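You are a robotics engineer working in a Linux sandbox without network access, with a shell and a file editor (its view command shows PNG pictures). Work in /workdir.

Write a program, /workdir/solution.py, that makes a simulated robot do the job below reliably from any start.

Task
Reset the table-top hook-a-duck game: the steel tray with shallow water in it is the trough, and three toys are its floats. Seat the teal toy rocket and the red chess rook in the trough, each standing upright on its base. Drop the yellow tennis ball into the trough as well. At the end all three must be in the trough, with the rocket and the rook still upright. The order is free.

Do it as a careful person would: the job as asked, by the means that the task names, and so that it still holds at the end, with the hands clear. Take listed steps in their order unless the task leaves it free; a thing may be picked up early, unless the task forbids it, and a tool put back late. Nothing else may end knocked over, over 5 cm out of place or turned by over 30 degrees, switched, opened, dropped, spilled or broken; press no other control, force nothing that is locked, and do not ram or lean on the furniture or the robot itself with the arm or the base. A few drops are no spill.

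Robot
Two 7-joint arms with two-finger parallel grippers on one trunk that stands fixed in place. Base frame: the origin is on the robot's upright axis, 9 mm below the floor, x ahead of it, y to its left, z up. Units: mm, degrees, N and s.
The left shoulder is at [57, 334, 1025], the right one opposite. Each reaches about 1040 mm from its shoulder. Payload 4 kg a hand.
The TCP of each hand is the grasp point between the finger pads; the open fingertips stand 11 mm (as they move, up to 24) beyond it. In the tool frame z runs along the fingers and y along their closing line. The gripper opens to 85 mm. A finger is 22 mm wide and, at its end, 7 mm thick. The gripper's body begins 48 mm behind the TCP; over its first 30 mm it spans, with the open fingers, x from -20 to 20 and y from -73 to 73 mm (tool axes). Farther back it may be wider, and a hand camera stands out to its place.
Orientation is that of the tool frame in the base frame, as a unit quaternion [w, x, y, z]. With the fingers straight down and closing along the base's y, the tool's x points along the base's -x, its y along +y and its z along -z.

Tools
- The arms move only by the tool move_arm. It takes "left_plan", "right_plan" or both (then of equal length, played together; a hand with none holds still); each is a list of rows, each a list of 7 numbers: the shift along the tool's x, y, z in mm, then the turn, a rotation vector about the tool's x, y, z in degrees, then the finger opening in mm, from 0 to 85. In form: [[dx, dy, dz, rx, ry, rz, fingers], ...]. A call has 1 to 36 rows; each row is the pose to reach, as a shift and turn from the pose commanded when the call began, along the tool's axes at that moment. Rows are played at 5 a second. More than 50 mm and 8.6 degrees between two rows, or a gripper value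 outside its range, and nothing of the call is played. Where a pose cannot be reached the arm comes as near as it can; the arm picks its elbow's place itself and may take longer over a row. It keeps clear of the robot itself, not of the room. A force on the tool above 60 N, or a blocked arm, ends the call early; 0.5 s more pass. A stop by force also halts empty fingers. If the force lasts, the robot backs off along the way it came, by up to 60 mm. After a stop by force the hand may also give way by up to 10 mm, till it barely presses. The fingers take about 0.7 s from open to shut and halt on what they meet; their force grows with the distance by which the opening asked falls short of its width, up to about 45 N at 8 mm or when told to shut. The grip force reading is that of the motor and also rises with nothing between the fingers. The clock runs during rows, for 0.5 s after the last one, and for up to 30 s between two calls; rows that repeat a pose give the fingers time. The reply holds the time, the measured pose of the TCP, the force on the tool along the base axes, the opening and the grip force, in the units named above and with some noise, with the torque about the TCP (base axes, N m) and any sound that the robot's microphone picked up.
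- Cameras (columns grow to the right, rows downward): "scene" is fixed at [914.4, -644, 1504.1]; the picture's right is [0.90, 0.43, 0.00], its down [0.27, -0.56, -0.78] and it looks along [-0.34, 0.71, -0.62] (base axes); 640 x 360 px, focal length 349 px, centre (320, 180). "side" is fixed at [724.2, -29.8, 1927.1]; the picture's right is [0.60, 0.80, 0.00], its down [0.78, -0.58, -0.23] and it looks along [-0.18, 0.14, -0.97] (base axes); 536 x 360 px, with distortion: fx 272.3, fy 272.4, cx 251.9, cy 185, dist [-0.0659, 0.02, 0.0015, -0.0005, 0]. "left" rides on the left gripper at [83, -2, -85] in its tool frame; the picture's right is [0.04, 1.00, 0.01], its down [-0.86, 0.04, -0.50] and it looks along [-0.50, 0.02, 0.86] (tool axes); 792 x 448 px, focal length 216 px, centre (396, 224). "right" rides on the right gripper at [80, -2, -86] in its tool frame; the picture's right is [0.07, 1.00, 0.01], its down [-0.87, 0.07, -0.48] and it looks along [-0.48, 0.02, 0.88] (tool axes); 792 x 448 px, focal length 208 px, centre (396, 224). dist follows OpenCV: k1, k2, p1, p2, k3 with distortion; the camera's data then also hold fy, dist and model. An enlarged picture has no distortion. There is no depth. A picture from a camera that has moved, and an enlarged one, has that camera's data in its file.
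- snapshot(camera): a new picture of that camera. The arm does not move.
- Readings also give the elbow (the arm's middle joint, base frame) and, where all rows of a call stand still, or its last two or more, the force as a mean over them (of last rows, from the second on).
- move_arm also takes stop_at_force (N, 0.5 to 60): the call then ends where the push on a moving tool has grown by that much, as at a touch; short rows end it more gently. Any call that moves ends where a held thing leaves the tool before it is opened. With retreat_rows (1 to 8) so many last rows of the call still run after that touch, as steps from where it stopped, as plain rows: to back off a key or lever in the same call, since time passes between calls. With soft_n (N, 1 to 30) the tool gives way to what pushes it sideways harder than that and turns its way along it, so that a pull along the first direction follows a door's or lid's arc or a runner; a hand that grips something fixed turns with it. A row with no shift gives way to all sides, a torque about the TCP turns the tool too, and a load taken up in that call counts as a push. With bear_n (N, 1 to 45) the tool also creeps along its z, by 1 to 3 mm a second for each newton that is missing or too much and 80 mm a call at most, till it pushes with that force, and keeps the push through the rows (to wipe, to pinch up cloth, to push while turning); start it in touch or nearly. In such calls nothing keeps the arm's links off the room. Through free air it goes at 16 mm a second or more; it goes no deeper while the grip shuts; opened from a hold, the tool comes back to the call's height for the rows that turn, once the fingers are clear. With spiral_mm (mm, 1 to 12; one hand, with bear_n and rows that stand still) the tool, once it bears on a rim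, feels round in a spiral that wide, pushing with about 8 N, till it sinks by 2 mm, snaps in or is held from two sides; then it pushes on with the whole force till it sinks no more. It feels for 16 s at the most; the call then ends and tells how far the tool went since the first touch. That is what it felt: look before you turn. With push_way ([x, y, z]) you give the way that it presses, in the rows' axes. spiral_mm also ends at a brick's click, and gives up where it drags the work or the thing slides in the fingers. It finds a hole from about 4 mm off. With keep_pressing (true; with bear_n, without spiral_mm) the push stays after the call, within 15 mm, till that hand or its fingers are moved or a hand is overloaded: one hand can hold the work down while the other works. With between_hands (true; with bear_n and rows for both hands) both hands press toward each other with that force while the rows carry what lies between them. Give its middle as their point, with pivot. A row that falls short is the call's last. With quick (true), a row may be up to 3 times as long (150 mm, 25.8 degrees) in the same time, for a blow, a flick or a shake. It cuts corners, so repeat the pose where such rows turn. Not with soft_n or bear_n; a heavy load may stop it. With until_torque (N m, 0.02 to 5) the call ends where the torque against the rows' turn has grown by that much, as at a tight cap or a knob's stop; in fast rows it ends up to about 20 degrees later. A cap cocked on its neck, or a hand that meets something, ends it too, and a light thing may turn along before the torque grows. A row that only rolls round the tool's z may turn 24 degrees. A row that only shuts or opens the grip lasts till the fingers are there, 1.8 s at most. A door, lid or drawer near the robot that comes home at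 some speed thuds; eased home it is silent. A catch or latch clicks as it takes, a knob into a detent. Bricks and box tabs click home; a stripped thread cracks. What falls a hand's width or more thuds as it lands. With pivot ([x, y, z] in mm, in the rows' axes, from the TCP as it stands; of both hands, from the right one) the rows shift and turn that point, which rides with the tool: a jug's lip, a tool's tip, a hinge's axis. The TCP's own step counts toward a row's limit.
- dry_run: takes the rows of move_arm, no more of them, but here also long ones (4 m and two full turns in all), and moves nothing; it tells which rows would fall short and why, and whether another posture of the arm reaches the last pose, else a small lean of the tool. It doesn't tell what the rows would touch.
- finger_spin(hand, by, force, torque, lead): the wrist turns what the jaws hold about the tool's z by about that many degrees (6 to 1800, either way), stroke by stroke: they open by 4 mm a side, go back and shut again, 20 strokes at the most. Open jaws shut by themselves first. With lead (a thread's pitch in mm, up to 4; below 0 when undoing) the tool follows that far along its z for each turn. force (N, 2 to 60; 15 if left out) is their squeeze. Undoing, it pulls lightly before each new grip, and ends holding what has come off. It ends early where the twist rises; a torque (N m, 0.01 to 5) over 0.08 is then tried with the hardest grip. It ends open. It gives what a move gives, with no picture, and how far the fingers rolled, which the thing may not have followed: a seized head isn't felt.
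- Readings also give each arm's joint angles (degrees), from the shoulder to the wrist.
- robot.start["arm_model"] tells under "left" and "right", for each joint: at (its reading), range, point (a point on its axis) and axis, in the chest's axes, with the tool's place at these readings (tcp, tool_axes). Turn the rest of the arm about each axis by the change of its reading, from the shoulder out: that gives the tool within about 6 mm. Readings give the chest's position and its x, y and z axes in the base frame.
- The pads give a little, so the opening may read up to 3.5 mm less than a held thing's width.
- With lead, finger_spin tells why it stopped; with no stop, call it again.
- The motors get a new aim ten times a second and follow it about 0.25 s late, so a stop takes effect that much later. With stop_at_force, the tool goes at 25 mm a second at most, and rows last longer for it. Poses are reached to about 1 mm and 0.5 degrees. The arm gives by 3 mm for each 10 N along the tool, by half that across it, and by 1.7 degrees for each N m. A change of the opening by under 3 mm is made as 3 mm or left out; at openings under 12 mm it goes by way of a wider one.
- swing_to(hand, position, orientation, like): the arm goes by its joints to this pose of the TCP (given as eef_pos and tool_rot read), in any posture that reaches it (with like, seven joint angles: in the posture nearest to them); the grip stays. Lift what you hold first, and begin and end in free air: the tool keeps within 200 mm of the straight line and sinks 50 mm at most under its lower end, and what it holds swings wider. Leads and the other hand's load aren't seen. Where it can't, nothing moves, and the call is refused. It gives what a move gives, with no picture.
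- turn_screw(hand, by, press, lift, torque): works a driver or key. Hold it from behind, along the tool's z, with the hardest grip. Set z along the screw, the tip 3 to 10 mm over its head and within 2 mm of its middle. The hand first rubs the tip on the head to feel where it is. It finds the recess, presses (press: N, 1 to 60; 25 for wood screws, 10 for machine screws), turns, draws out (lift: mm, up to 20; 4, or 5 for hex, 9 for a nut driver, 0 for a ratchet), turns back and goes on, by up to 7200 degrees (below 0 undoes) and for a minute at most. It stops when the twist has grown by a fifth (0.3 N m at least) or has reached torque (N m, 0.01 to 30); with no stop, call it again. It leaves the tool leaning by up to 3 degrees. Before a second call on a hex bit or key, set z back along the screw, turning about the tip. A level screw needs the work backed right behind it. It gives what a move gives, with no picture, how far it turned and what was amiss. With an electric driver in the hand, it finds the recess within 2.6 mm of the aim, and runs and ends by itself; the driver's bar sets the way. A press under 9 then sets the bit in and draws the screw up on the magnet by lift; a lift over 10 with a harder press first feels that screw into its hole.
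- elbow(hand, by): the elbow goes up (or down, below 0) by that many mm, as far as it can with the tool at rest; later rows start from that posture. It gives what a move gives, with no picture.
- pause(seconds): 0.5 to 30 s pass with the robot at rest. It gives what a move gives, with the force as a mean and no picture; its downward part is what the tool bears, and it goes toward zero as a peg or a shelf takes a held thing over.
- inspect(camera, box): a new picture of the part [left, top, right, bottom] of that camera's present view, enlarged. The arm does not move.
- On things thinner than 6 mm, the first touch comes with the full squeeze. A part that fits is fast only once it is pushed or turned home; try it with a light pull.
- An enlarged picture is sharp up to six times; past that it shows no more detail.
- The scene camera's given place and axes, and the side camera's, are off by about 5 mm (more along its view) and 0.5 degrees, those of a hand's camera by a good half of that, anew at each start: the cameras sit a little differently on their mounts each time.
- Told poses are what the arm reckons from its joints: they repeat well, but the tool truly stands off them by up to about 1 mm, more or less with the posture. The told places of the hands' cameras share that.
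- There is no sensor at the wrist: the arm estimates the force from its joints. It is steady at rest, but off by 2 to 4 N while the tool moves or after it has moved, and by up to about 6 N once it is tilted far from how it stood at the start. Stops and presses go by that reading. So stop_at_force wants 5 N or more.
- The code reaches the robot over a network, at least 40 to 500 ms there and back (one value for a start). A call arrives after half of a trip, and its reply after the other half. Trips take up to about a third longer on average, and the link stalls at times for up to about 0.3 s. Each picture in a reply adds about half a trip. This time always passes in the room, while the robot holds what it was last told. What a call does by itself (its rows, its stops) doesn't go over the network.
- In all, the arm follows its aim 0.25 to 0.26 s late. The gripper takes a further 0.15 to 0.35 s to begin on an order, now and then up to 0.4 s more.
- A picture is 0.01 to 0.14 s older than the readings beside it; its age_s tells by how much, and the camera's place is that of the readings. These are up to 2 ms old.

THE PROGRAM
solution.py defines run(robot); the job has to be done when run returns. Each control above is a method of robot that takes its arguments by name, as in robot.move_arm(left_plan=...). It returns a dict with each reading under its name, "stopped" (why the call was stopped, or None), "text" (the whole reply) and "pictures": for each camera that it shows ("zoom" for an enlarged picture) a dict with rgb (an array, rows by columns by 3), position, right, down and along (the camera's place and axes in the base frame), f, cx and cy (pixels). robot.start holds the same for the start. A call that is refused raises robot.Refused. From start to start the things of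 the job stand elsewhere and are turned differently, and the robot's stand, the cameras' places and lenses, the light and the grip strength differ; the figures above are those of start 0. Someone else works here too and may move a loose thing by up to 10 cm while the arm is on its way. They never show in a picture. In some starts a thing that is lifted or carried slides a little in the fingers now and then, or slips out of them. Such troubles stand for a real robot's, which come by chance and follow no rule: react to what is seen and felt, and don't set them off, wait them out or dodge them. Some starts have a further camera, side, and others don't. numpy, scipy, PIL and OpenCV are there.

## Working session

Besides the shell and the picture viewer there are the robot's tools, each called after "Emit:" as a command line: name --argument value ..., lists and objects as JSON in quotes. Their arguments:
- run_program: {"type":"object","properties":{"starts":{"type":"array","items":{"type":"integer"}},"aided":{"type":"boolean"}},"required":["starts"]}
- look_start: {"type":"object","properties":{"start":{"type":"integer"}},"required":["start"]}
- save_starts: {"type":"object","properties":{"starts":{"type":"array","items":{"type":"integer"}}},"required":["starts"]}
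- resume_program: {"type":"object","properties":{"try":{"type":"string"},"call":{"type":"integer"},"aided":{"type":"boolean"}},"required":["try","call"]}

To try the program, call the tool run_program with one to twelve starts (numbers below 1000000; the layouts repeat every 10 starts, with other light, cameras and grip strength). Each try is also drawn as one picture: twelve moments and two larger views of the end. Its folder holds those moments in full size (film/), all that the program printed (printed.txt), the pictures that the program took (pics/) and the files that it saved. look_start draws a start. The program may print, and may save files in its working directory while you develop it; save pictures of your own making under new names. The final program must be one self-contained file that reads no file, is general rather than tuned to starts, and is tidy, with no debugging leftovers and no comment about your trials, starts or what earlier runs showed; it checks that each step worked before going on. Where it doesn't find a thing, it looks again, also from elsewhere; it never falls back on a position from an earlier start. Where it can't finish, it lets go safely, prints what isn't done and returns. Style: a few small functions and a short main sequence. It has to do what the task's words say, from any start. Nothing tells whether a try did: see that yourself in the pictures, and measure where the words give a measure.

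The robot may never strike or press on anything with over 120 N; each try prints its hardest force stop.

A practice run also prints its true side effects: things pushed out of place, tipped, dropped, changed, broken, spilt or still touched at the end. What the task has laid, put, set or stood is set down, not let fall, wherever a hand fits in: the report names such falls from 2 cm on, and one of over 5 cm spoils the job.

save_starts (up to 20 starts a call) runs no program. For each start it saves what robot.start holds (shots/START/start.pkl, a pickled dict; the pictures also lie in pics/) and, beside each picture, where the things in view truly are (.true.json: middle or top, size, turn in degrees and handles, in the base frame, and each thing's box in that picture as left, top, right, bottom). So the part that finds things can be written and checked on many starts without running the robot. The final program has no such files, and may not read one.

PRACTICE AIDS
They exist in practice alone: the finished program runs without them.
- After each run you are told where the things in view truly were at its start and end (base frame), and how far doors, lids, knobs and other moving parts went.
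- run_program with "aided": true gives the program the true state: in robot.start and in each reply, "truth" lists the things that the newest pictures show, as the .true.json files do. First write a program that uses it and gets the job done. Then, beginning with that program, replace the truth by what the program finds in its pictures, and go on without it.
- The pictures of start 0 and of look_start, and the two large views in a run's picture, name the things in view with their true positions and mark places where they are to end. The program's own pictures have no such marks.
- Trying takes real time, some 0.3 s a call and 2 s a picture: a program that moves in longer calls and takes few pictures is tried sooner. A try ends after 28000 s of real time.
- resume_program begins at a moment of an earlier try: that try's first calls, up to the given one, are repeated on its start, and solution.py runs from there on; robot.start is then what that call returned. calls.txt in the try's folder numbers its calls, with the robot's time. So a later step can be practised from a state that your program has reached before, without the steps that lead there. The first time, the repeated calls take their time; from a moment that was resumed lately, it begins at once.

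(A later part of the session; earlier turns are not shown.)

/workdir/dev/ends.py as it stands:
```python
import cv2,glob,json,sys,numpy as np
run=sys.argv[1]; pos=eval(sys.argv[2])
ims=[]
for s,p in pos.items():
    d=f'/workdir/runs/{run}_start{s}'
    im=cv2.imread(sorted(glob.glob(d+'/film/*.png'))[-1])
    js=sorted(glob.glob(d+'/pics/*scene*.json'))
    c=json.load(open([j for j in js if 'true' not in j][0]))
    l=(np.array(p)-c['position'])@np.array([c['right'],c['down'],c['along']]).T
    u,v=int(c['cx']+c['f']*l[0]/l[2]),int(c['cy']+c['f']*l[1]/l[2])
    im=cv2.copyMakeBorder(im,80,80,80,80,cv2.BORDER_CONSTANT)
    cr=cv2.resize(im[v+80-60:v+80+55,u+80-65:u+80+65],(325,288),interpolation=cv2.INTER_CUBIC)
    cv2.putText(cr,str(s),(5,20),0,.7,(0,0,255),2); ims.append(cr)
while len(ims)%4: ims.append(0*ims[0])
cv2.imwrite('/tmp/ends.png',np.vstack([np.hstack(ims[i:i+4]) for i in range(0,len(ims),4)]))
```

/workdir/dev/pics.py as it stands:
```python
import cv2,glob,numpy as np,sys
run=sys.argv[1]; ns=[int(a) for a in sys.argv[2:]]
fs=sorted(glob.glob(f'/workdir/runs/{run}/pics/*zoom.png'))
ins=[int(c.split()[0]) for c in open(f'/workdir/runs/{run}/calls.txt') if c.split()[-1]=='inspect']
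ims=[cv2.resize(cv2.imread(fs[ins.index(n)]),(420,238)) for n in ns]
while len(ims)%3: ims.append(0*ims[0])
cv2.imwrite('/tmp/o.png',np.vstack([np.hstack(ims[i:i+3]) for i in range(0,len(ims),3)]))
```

View /tmp/o.png

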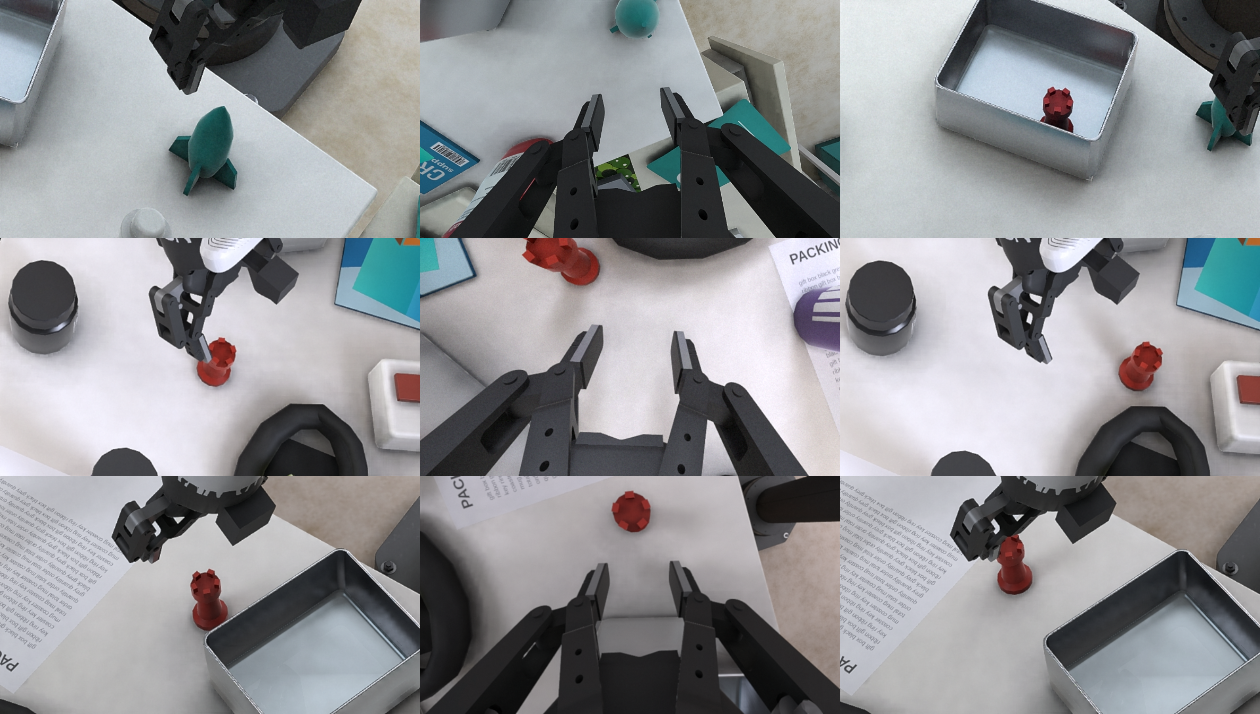

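Emit:
run_program --starts '[150,151,152,153,154,155,156,157,158,159]'

```text
start 150: the program ran to its end; ended at 297 s after 191 calls; force stops 0; side effects: none; picture: runs/021_start150/film.png
truly, at the start (base frame, mm): toy rocket middle [857.0, 151.0, 789.0], turned 121.0 degrees; wash tank top [707.0, 9.0, 745.0], turned -97.0 degrees; chess rook middle [656.0, -112.0, 770.0], turned -53.0 degrees; tennis ball middle [897.0, -168.0, 779.0], turned 71.0 degrees; steel wash tank middle [707.0, 9.0, 777.0], turned -7.0 degrees; biscuit box middle [670.0, -316.0, 818.0], turned 71.0 degrees; packing list middle [682.0, -297.0, 742.0], its own corners [[546.0, -186.0, 742.0], [531.0, -389.0, 743.0], [819.0, -409.0, 743.0], [833.0, -206.0, 742.0]], 100% lying open
truly, at the end (base frame, mm): toy rocket middle [743.0, 27.0, 793.0], turned 127.0 degrees; wash tank top [707.0, 9.0, 745.0], turned -97.0 degrees; chess rook middle [733.0, -23.0, 774.0], turned -85.0 degrees; tennis ball middle [677.0, 12.0, 779.0], turned 102.0 degrees; steel wash tank middle [707.0, 9.0, 777.0], turned -7.0 degrees
truly, parts that move: filament printer power switch turns from -7 (shut) to 7 (open) degrees: -7 at the start, -7 to -7 on the way, -7 at the end; filament printer print key slides from 0 (shut) to 2 (open) mm: -0 at the start, -0 to -0 on the way, -0 at the end; photo printer power key slides from 0 (shut) to 2 (open) mm: -0 at the start, -0 to -0 on the way, -0 at the end; photo printer print key slides from 0 (shut) to 2 (open) mm: -0 at the start, -0 to -0 on the way, -0 at the end; photo printer output flap turns from 0 (shut) to 90 (open) degrees: 0 at the start, 0 to 0 on the way, 0 at the end; filament printer head slides from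 0 (shut) to 146 (open) mm: 0 at the start, 0 to 0 on the way, 0 at the end
Picking the rook up: the rook isn't between the fingers
Done: all three toys are in the trough.

start 151: the program ran to its end; ended at 238 s after 163 calls; force stops 0; side effects: none; picture: runs/021_start151/film.png
truly, at the start (base frame, mm): toy rocket middle [639.0, 258.0, 709.0], turned -87.0 degrees; wash tank top [683.0, 53.0, 669.0], turned 17.0 degrees; chess rook middle [571.0, -70.0, 692.0], turned -100.0 degrees; tennis ball middle [873.0, -159.0, 702.0], turned -144.0 degrees; steel wash tank middle [683.0, 53.0, 698.0], turned 107.0 degrees; packing list middle [658.0, -272.0, 667.0], its own corners [[526.0, -162.0, 667.0], [510.0, -360.0, 667.0], [790.0, -382.0, 667.0], [806.0, -184.0, 667.0]], 100% lying open; washing-up liquid middle [810.0, 280.0, 768.0], turned 169.0 degrees
truly, at the end (base frame, mm): toy rocket middle [650.0, 79.0, 712.0], turned -86.0 degrees; wash tank top [683.0, 53.0, 669.0], turned 17.0 degrees; chess rook middle [699.0, 89.0, 695.0], turned -76.0 degrees; tennis ball middle [689.0, 31.0, 702.0], turned -82.0 degrees; steel wash tank middle [683.0, 53.0, 698.0], turned 107.0 degrees
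truly, parts that move: photo printer power key slides from 0 (shut) to 2 (open) mm: -0 at the start, -0 to -0 on the way, -0 at the end; photo printer print key slides from 0 (shut) to 2 (open) mm: -0 at the start, -0 to -0 on the way, -0 at the end; filament printer power switch turns from -7 (shut) to 7 (open) degrees: -7 at the start, -7 to -7 on the way, -7 at the end; filament printer print key slides from 0 (shut) to 2 (open) mm: -0 at the start, -0 to -0 on the way, -0 at the end; photo printer output flap turns from 0 (shut) to 90 (open) degrees: 0 at the start, 0 to 0 on the way, 0 at the end; filament printer gantry slides from -113 (shut) to 18 (open) mm: -0.5 at the start, -0.5 to -0.5 on the way, -0.5 at the end
Done: all three toys are in the trough.

start 152: the program ran to its end; ended at 250 s after 153 calls; force stops 0; side effects: none; picture: runs/021_start152/film.png
truly, at the start (base frame, mm): toy rocket middle [547.0, 415.0, 777.0], turned -163.0 degrees; wash tank top [733.0, 229.0, 733.0], turned 102.0 degrees; chess rook middle [567.0, 118.0, 758.0], turned 175.0 degrees; tennis ball middle [913.0, 31.0, 766.0], turned 138.0 degrees; steel wash tank middle [733.0, 229.0, 765.0], turned -168.0 degrees; craft vinyl roll middle [752.0, 439.0, 886.0], turned 16.0 degrees; sugar box middle [743.0, -74.0, 806.0], turned 26.0 degrees; packing list middle [709.0, -139.0, 730.0], its own corners [[559.0, -50.0, 730.0], [575.0, -250.0, 730.0], [858.0, -228.0, 731.0], [842.0, -27.0, 730.0]], 100% lying open; sweet bag middle [530.0, 582.0, 695.0], turned -56.0 degrees
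truly, at the end (base frame, mm): toy rocket middle [762.0, 256.0, 782.0], turned -127.0 degrees; wash tank top [733.0, 229.0, 733.0], turned 102.0 degrees; chess rook middle [767.0, 209.0, 763.0], turned -122.0 degrees; tennis ball middle [707.0, 224.0, 766.0], turned 134.0 degrees; steel wash tank middle [733.0, 229.0, 765.0], turned -168.0 degrees
truly, parts that move: photo printer power key slides from 0 (shut) to 2 (open) mm: -0 at the start, -0 to -0 on the way, -0 at the end; photo printer print key slides from 0 (shut) to 2 (open) mm: -0 at the start, -0 to -0 on the way, -0 at the end; filament printer power switch turns from -7 (shut) to 7 (open) degrees: -7 at the start, -7 to -7 on the way, -7 at the end; filament printer print key slides from 0 (shut) to 2 (open) mm: -0 at the start, -0 to -0 on the way, -0 at the end; filament printer head slides from 0 (shut) to 144 (open) mm: 0 at the start, 0 to 0 on the way, 0 at the end; filament printer gantry slides from -126 (shut) to 20 (open) mm: -0.4 at the start, -0.4 to -0.4 on the way, -0.4 at the end
Done: all three toys are in the trough.

start 153: the program ran to its end; ended at 285 s after 174 calls; force stops 0; side effects: none; picture: runs/021_start153/film.png
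truly, at the start (base frame, mm): toy rocket middle [532.0, 96.0, 783.0], turned 120.0 degrees; wash tank top [615.0, 281.0, 739.0], turned 116.0 degrees; chess rook middle [676.0, -36.0, 764.0], turned -45.0 degrees; tennis ball middle [859.0, -90.0, 770.0], turned -9.0 degrees; steel wash tank middle [615.0, 281.0, 771.0], turned -154.0 degrees; craft vinyl roll middle [585.0, -198.0, 890.0], turned 92.0 degrees; craft vinyl roll middle [701.0, -210.0, 890.0], turned 170.0 degrees; sweet bag middle [531.0, 521.0, 700.0], turned -85.0 degrees; packing list middle [642.0, -239.0, 736.0], its own corners [[504.0, -141.0, 736.0], [503.0, -336.0, 736.0], [779.0, -337.0, 736.0], [780.0, -142.0, 736.0]], 100% lying open
truly, at the end (base frame, mm): toy rocket middle [596.0, 249.0, 787.0], turned 141.0 degrees; wash tank top [615.0, 281.0, 739.0], turned 116.0 degrees; chess rook middle [582.0, 294.0, 768.0], turned 158.0 degrees; tennis ball middle [637.0, 294.0, 771.0], turned -138.0 degrees; steel wash tank middle [615.0, 281.0, 771.0], turned -154.0 degrees
truly, parts that move: filament printer power switch turns from -7 (shut) to 7 (open) degrees: -7 at the start, -7 to -7 on the way, -7 at the end; filament printer print key slides from 0 (shut) to 2 (open) mm: -0 at the start, -0 to -0 on the way, -0 at the end; photo printer output flap turns from 0 (shut) to 90 (open) degrees: 0 at the start, 0 to 0 on the way, 0 at the end; photo printer print key slides from 0 (shut) to 2 (open) mm: -0 at the start, -0 to -0 on the way, -0 at the end; photo printer power key slides from 0 (shut) to 2 (open) mm: -0 at the start, -0 to -0 on the way, -0 at the end
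Picking the rook up: the rook isn't between the fingers
Done: all three toys are in the trough.

start 154: the program ran to its end; ended at 240 s after 164 calls; force stops 0; side effects: none; picture: runs/021_start154/film.png
truly, at the start (base frame, mm): toy rocket middle [770.0, 274.0, 791.0], turned -82.0 degrees; wash tank top [626.0, 178.0, 746.0], turned -10.0 degrees; chess rook middle [702.0, -64.0, 771.0], turned -179.0 degrees; tennis ball middle [917.0, -153.0, 782.0], turned -89.0 degrees; steel wash tank middle [626.0, 178.0, 778.0], turned 80.0 degrees; biscuit box middle [730.0, -289.0, 819.0], turned -108.0 degrees
truly, at the end (base frame, mm): toy rocket middle [593.0, 147.0, 795.0], turned -81.0 degrees; wash tank top [627.0, 177.0, 746.0], turned -10.0 degrees; chess rook middle [649.0, 136.0, 776.0], turned -151.0 degrees; tennis ball middle [635.0, 204.0, 782.0], turned -30.0 degrees; steel wash tank middle [627.0, 177.0, 778.0], turned 80.0 degrees
truly, parts that move: filament printer power switch turns from -7 (shut) to 7 (open) degrees: -7 at the start, -7 to -7 on the way, -7 at the end; filament printer print key slides from 0 (shut) to 2 (open) mm: -0 at the start, -0 to -0 on the way, -0 at the end; photo printer power key slides from 0 (shut) to 2 (open) mm: -0 at the start, -0 to -0 on the way, -0 at the end; photo printer print key slides from 0 (shut) to 2 (open) mm: -0 at the start, -0 to -0 on the way, -0 at the end; photo printer output flap turns from 0 (shut) to 90 (open) degrees: 0 at the start, 0 to 0 on the way, 0 at the end
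Done: all three toys are in the trough.

start 155: the program ran to its end; ended at 236 s after 164 calls; force stops 0; side effects: none; picture: runs/021_start155/film.png
truly, at the start (base frame, mm): toy rocket middle [631.0, 375.0, 787.0], turned 34.0 degrees; wash tank top [679.0, 133.0, 742.0], turned -151.0 degrees; chess rook middle [546.0, -80.0, 767.0], turned -135.0 degrees; tennis ball middle [901.0, -72.0, 777.0], turned 86.0 degrees; steel wash tank middle [679.0, 133.0, 774.0], turned -61.0 degrees; spray primer can middle [617.0, -181.0, 826.0], turned -153.0 degrees; lid middle [757.0, -180.0, 871.0], turned 155.0 degrees; jar of beetroot middle [757.0, -180.0, 807.0], turned 155.0 degrees; packing list middle [677.0, -235.0, 739.0], its own corners [[521.0, -132.0, 739.0], [528.0, -347.0, 739.0], [833.0, -337.0, 739.0], [826.0, -122.0, 739.0]], 100% lying open; sweet bag middle [523.0, 560.0, 703.0], turned -84.0 degrees
truly, at the end (base frame, mm): toy rocket middle [643.0, 151.0, 791.0], turned 33.0 degrees; wash tank top [679.0, 133.0, 742.0], turned -151.0 degrees; chess rook middle [687.0, 178.0, 772.0], turned 12.0 degrees; tennis ball middle [693.0, 109.0, 777.0], turned 63.0 degrees; steel wash tank middle [679.0, 133.0, 774.0], turned -61.0 degrees
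truly, parts that move: photo printer power key slides from 0 (shut) to 2 (open) mm: -0 at the start, -0 to -0 on the way, -0 at the end; photo printer print key slides from 0 (shut) to 2 (open) mm: -0 at the start, -0 to -0 on the way, -0 at the end; filament printer power switch turns from -7 (shut) to 7 (open) degrees: -7 at the start, -7 to -7 on the way, -7 at the end; photo printer output flap turns from 0 (shut) to 90 (open) degrees: 0 at the start, 0 to 0 on the way, 0 at the end; filament printer print key slides from 0 (shut) to 2 (open) mm: -0 at the start, -0 to -0 on the way, -0 at the end
Done: all three toys are in the trough.

start 156: the program ran to its end; ended at 482 s after 242 calls; force stops 0; side effects: none; picture: runs/021_start156/film.png
truly, at the start (base frame, mm): toy rocket middle [754.0, 390.0, 766.0], turned 21.0 degrees; wash tank top [756.0, 225.0, 722.0], turned 16.0 degrees; chess rook middle [742.0, -107.0, 747.0], turned 155.0 degrees; tennis ball middle [886.0, -107.0, 758.0], turned 97.0 degrees; steel wash tank middle [756.0, 225.0, 754.0], turned 106.0 degrees; craft vinyl roll middle [625.0, -59.0, 872.0], turned 166.0 degrees; lid middle [725.0, 26.0, 861.0], turned 28.0 degrees; smoothie bottle middle [725.0, 26.0, 792.0], turned 28.0 degrees; packing list middle [675.0, -269.0, 720.0], its own corners [[516.0, -168.0, 720.0], [526.0, -386.0, 720.0], [834.0, -371.0, 720.0], [824.0, -153.0, 719.0]], 100% lying open
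truly, at the end (base frame, mm): toy rocket middle [725.0, 253.0, 770.0], turned 21.0 degrees; wash tank top [757.0, 225.0, 722.0], turned 16.0 degrees; chess rook middle [776.0, 269.0, 751.0], turned -166.0 degrees; tennis ball middle [773.0, 198.0, 758.0], turned 50.0 degrees; steel wash tank middle [757.0, 225.0, 754.0], turned 106.0 degrees
truly, parts that move: filament printer print key slides from 0 (shut) to 2 (open) mm: -0 at the start, -0 to -0 on the way, -0 at the end; filament printer power switch turns from -7 (shut) to 7 (open) degrees: -7 at the start, -7 to -7 on the way, -7 at the end; photo printer power key slides from 0 (shut) to 2 (open) mm: -0 at the start, -0 to -0 on the way, -0 at the end; photo printer print key slides from 0 (shut) to 2 (open) mm: -0 at the start, -0 to -0 on the way, -0 at the end; photo printer output flap turns from 0 (shut) to 90 (open) degrees: 0 at the start, 0 to 0 on the way, 0 at the end
Done: all three toys are in the trough.

start 157: the program ran to its end; ended at 209 s after 148 calls; force stops 0; side effects: none; picture: runs/021_start157/film.png
truly, at the start (base frame, mm): toy rocket middle [857.0, 342.0, 852.0], turned 125.0 degrees; wash tank top [798.0, 172.0, 804.0], turned 114.0 degrees; chess rook middle [806.0, -36.0, 831.0], turned -132.0 degrees; tennis ball middle [904.0, -166.0, 840.0], turned 105.0 degrees; steel wash tank middle [798.0, 172.0, 839.0], turned -156.0 degrees; resin bottle middle [614.0, -39.0, 847.0], turned 178.0 degrees
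truly, at the end (base frame, mm): toy rocket middle [822.0, 207.0, 857.0], turned -163.0 degrees; wash tank top [798.0, 172.0, 804.0], turned 114.0 degrees; chess rook middle [850.0, 160.0, 836.0], turned -138.0 degrees; tennis ball middle [764.0, 154.0, 841.0], turned 134.0 degrees; steel wash tank middle [798.0, 172.0, 839.0], turned -156.0 degrees; headset cord middle [664.0, -594.0, 857.0]
truly, parts that move: filament printer power switch turns from -7 (shut) to 7 (open) degrees: -7 at the start, -7 to -7 on the way, -7 at the end; filament printer print key slides from 0 (shut) to 2 (open) mm: -0 at the start, -0 to -0 on the way, -0 at the end; photo printer power key slides from 0 (shut) to 2 (open) mm: -0 at the start, -0 to -0 on the way, -0 at the end; photo printer print key slides from 0 (shut) to 2 (open) mm: -0 at the start, -0 to -0 on the way, -0 at the end; photo printer output flap turns from 0 (shut) to 90 (open) degrees: 0 at the start, 0 to 0 on the way, 0 at the end
Done: all three toys are in the trough.

start 158: the program ran to its end; ended at 235 s after 168 calls; force stops 0; side effects: none; picture: runs/021_start158/film.png
truly, at the start (base frame, mm): toy rocket middle [599.0, 319.0, 783.0], turned -88.0 degrees; wash tank top [642.0, 74.0, 739.0], turned 74.0 degrees; chess rook middle [645.0, -44.0, 764.0], turned 30.0 degrees; tennis ball middle [867.0, -100.0, 772.0], turned -70.0 degrees; steel wash tank middle [642.0, 74.0, 771.0], turned 164.0 degrees; craft vinyl roll middle [728.0, -269.0, 891.0], turned -129.0 degrees; packing list middle [666.0, -236.0, 737.0], its own corners [[523.0, -142.0, 737.0], [530.0, -340.0, 737.0], [809.0, -330.0, 740.0], [803.0, -133.0, 736.0]], 100% lying open
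truly, at the end (base frame, mm): toy rocket middle [601.0, 63.0, 787.0], turned -36.0 degrees; wash tank top [642.0, 74.0, 739.0], turned 74.0 degrees; chess rook middle [625.0, 106.0, 768.0], turned -132.0 degrees; tennis ball middle [669.0, 70.0, 772.0], turned -64.0 degrees; steel wash tank middle [642.0, 74.0, 771.0], turned 164.0 degrees
truly, parts that move: filament printer power switch turns from -7 (shut) to 7 (open) degrees: -7 at the start, -7 to -7 on the way, -7 at the end; filament printer print key slides from 0 (shut) to 2 (open) mm: -0 at the start, -0 to -0 on the way, -0 at the end; photo printer power key slides from 0 (shut) to 2 (open) mm: -0 at the start, -0 to -0 on the way, -0 at the end; photo printer print key slides from 0 (shut) to 2 (open) mm: -0 at the start, -0 to -0 on the way, -0 at the end; photo printer output flap turns from 0 (shut) to 90 (open) degrees: 0 at the start, 0 to 0 on the way, 0 at the end
Done: all three toys are in the trough.

start 159: the program ran to its end; ended at 251 s after 163 calls; force stops 0; side effects: none; picture: runs/021_start159/film.png
truly, at the start (base frame, mm): toy rocket middle [616.0, 215.0, 699.0], turned -5.0 degrees; wash tank top [635.0, 70.0, 660.0], turned -86.0 degrees; chess rook middle [665.0, -34.0, 682.0], turned 82.0 degrees; tennis ball middle [912.0, -64.0, 692.0], turned -56.0 degrees; steel wash tank middle [635.0, 70.0, 689.0], turned 4.0 degrees; packing list middle [707.0, -206.0, 658.0], its own corners [[569.0, -110.0, 658.0], [570.0, -304.0, 658.0], [845.0, -303.0, 658.0], [844.0, -109.0, 657.0]], 100% lying open; headset cord middle [736.0, -487.0, 712.0]; sweet bag middle [579.0, 557.0, 626.0], turned -75.0 degrees; power brick middle [889.0, -235.0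, 674.0], turned 84.0 degrees; gaming headset middle [912.0, -420.0, 729.0], turned -90.0 degrees; wall charger middle [701.0, -567.0, 666.0], turned -82.0 degrees
truly, at the end (base frame, mm): toy rocket middle [670.0, 93.0, 703.0], turned -12.0 degrees; wash tank top [636.0, 70.0, 660.0], turned -86.0 degrees; chess rook middle [665.0, 44.0, 686.0], turned -21.0 degrees; tennis ball middle [607.0, 68.0, 692.0], turned 49.0 degrees; steel wash tank middle [636.0, 70.0, 689.0], turned 4.0 degrees
truly, parts that move: computer tower power key slides from 0 (shut) to 2 (open) mm: -0 at the start, -0 to -0 on the way, -0 at the end; filament printer power switch turns from -7 (shut) to 7 (open) degrees: -7 at the start, -7 to -7 on the way, -7 at the end; filament printer print key slides from 0 (shut) to 2 (open) mm: -0 at the start, -0 to -0 on the way, -0 at the end; photo printer power key slides from 0 (shut) to 2 (open) mm: -0 at the start, -0 to -0 on the way, -0 at the end; photo printer print key slides from 0 (shut) to 2 (open) mm: -0 at the start, -0 to -0 on the way, -0 at the end; filament printer gantry slides from -112 (shut) to 18 (open) mm: -0.4 at the start, -0.4 to -0.4 on the way, -0.4 at the end
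Done: all three toys are in the trough.
```

```bash
cd /workdir
python3 dev/ends.py 021 "{150:(707,9,777),151:(683,53,698),152:(733,229,765),153:(615,282,771),154:(626,178,778),155:(679,133,774),156:(757,225,754),157:(798,172,839),158:(642,74,771),159:(635,70,689)}"
for s in 150 153; do echo $s; awk '{printf "%s:%s ", $1, substr($4,1,1)}' runs/021_start$s/calls.txt | cut -c180-400; echo; done; cmp solution.py dev/final_020.py && cmp solution.py runs/021_start159/solution.py && echo same; grep -n '#' solution.py | grep -v -- '-----'
```

```text
150
i 39:m 40:i 41:m 42:i 43:m 44:i 45:s 46:m 47:i 48:i 49:i 50:i 51:m 52:m 53:m 54:i 55:m 56:m 57:i 58:i 59:i 60:i 61:i 62:i 63:i 64:i 65:i 66:i 67:i 68:i 69:m 70:i 71:i 72:i 73:i 74:m 75:m 76:m 77:i 78:m 79:m 80:m 81:m 82:i

153
m 39:i 40:m 41:i 42:m 43:i 44:m 45:i 46:s 47:m 48:i 49:i 50:i 51:i 52:m 53:m 54:m 55:i 56:m 57:m 58:i 59:i 60:i 61:i 62:i 63:i 64:i 65:i 66:i 67:i 68:m 69:i 70:i 71:i 72:i 73:m 74:m 75:m 76:i 77:m 78:m 79:m 80:m 81:i 82:i

same
20:NO_SPHERES = np.zeros((0, 4))  # spheres are rows of x, y, z and radius
41:    at: float     # where on the toy's axis the pads take it, in units of its height
42:    depth: float  # how far that point lies from the TCP toward the fingertips
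43:    spare: float  # by how much the fingers come wider than the toy
55:    parts: list        # convex pieces, about the toy's middle
56:    spheres: list      # (radius, height) of spheres that stand in for it when planning
86:    cramped: bool = False  # there is little room for the fingers round it
129:    rim: np.ndarray    # middle of the rim
131:    half: np.ndarray   # half length and half width
520:BLOCKED = 2.5  # a pose that costs this much touches something or is out of reach
619:HOVER = 95.0       # hands come and go straight down and up over this height
621:RELEASE = 12.0     # the fingers open by this much to let go
622:FLOOR = 3.0        # thickness of the trough's floor
623:MARGINS = (14, 0)  # of a tall thing only a part may have shown: it counts as this much wider, if there is room
624:BALL_DROPS = (0, 7, 14)  # the ball may fall this far where the knuckles don't fit between the walls
627:BERTHS = {ROOK: (.56, -.52), ROCKET: (.44, .36), BALL: (-.43, 0)}  # in half lengths and half widths
719:    put_cost: float  # of setting the toy down, with the best hand and grasp for that alone
721:    grasp: tuple  # index into grasps(toy)
878:# x, y, yaw and tilt of the left hand; the right one mirrors them. The last is where a hand waits.
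881:SURVEY_SHIFTS = [(0, 0, 0, 0), (-25, -60, 15, -6)]  # each round looks from other places than the one before
883:TRIES = 14     # for each toy
884:SQUEEZE = 8.0  # a full grip that doesn't snap shut behind a toy that slips
885:SAG = 18.0     # a toy may hang this much lower in the fingers than it seems
1299:            del world.toys[kind]  # to be looked for anew
```

View /tmp/ends.png

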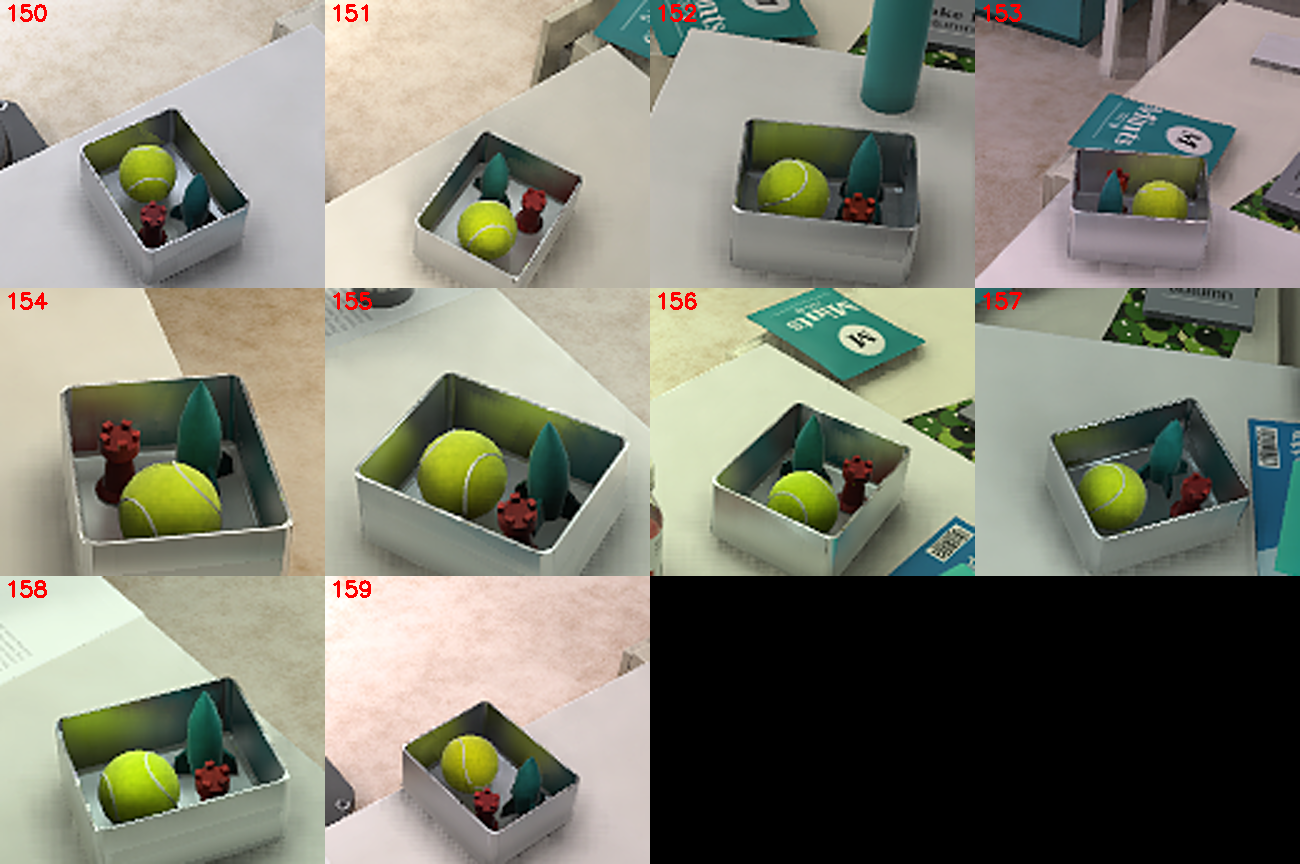

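```bash
cd /workdir && python3 dev/pics.py 021_start150 47 54 61 && cp /tmp/o.png /tmp/a.png; python3 dev/pics.py 021_start153 48 55 61 && cp /tmp/o.png /tmp/b.png; python3 -c "
import cv2,numpy as np
cv2.imwrite('/tmp/o.png',np.vstack([cv2.imread(f'/tmp/{x}.png') for x in 'ab']))"; cat runs/02[01]_*/printed.txt | sort | uniq -c
```

```text
     20 Done: all three toys are in the trough.
      1 Picking the rocket up: the rocket isn't between the fingers
      4 Picking the rook up: the rook isn't between the fingers
```

View /tmp/o.png

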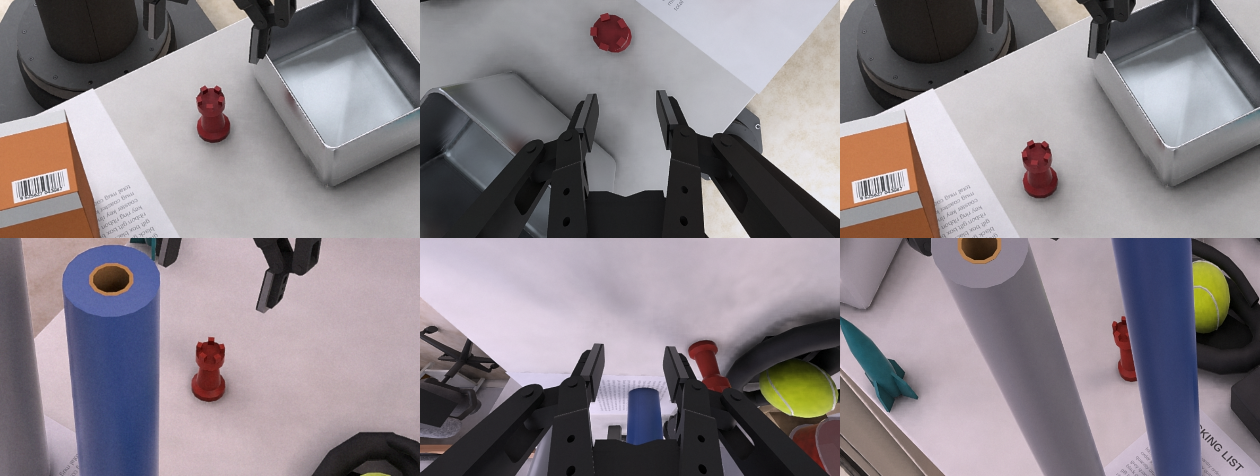

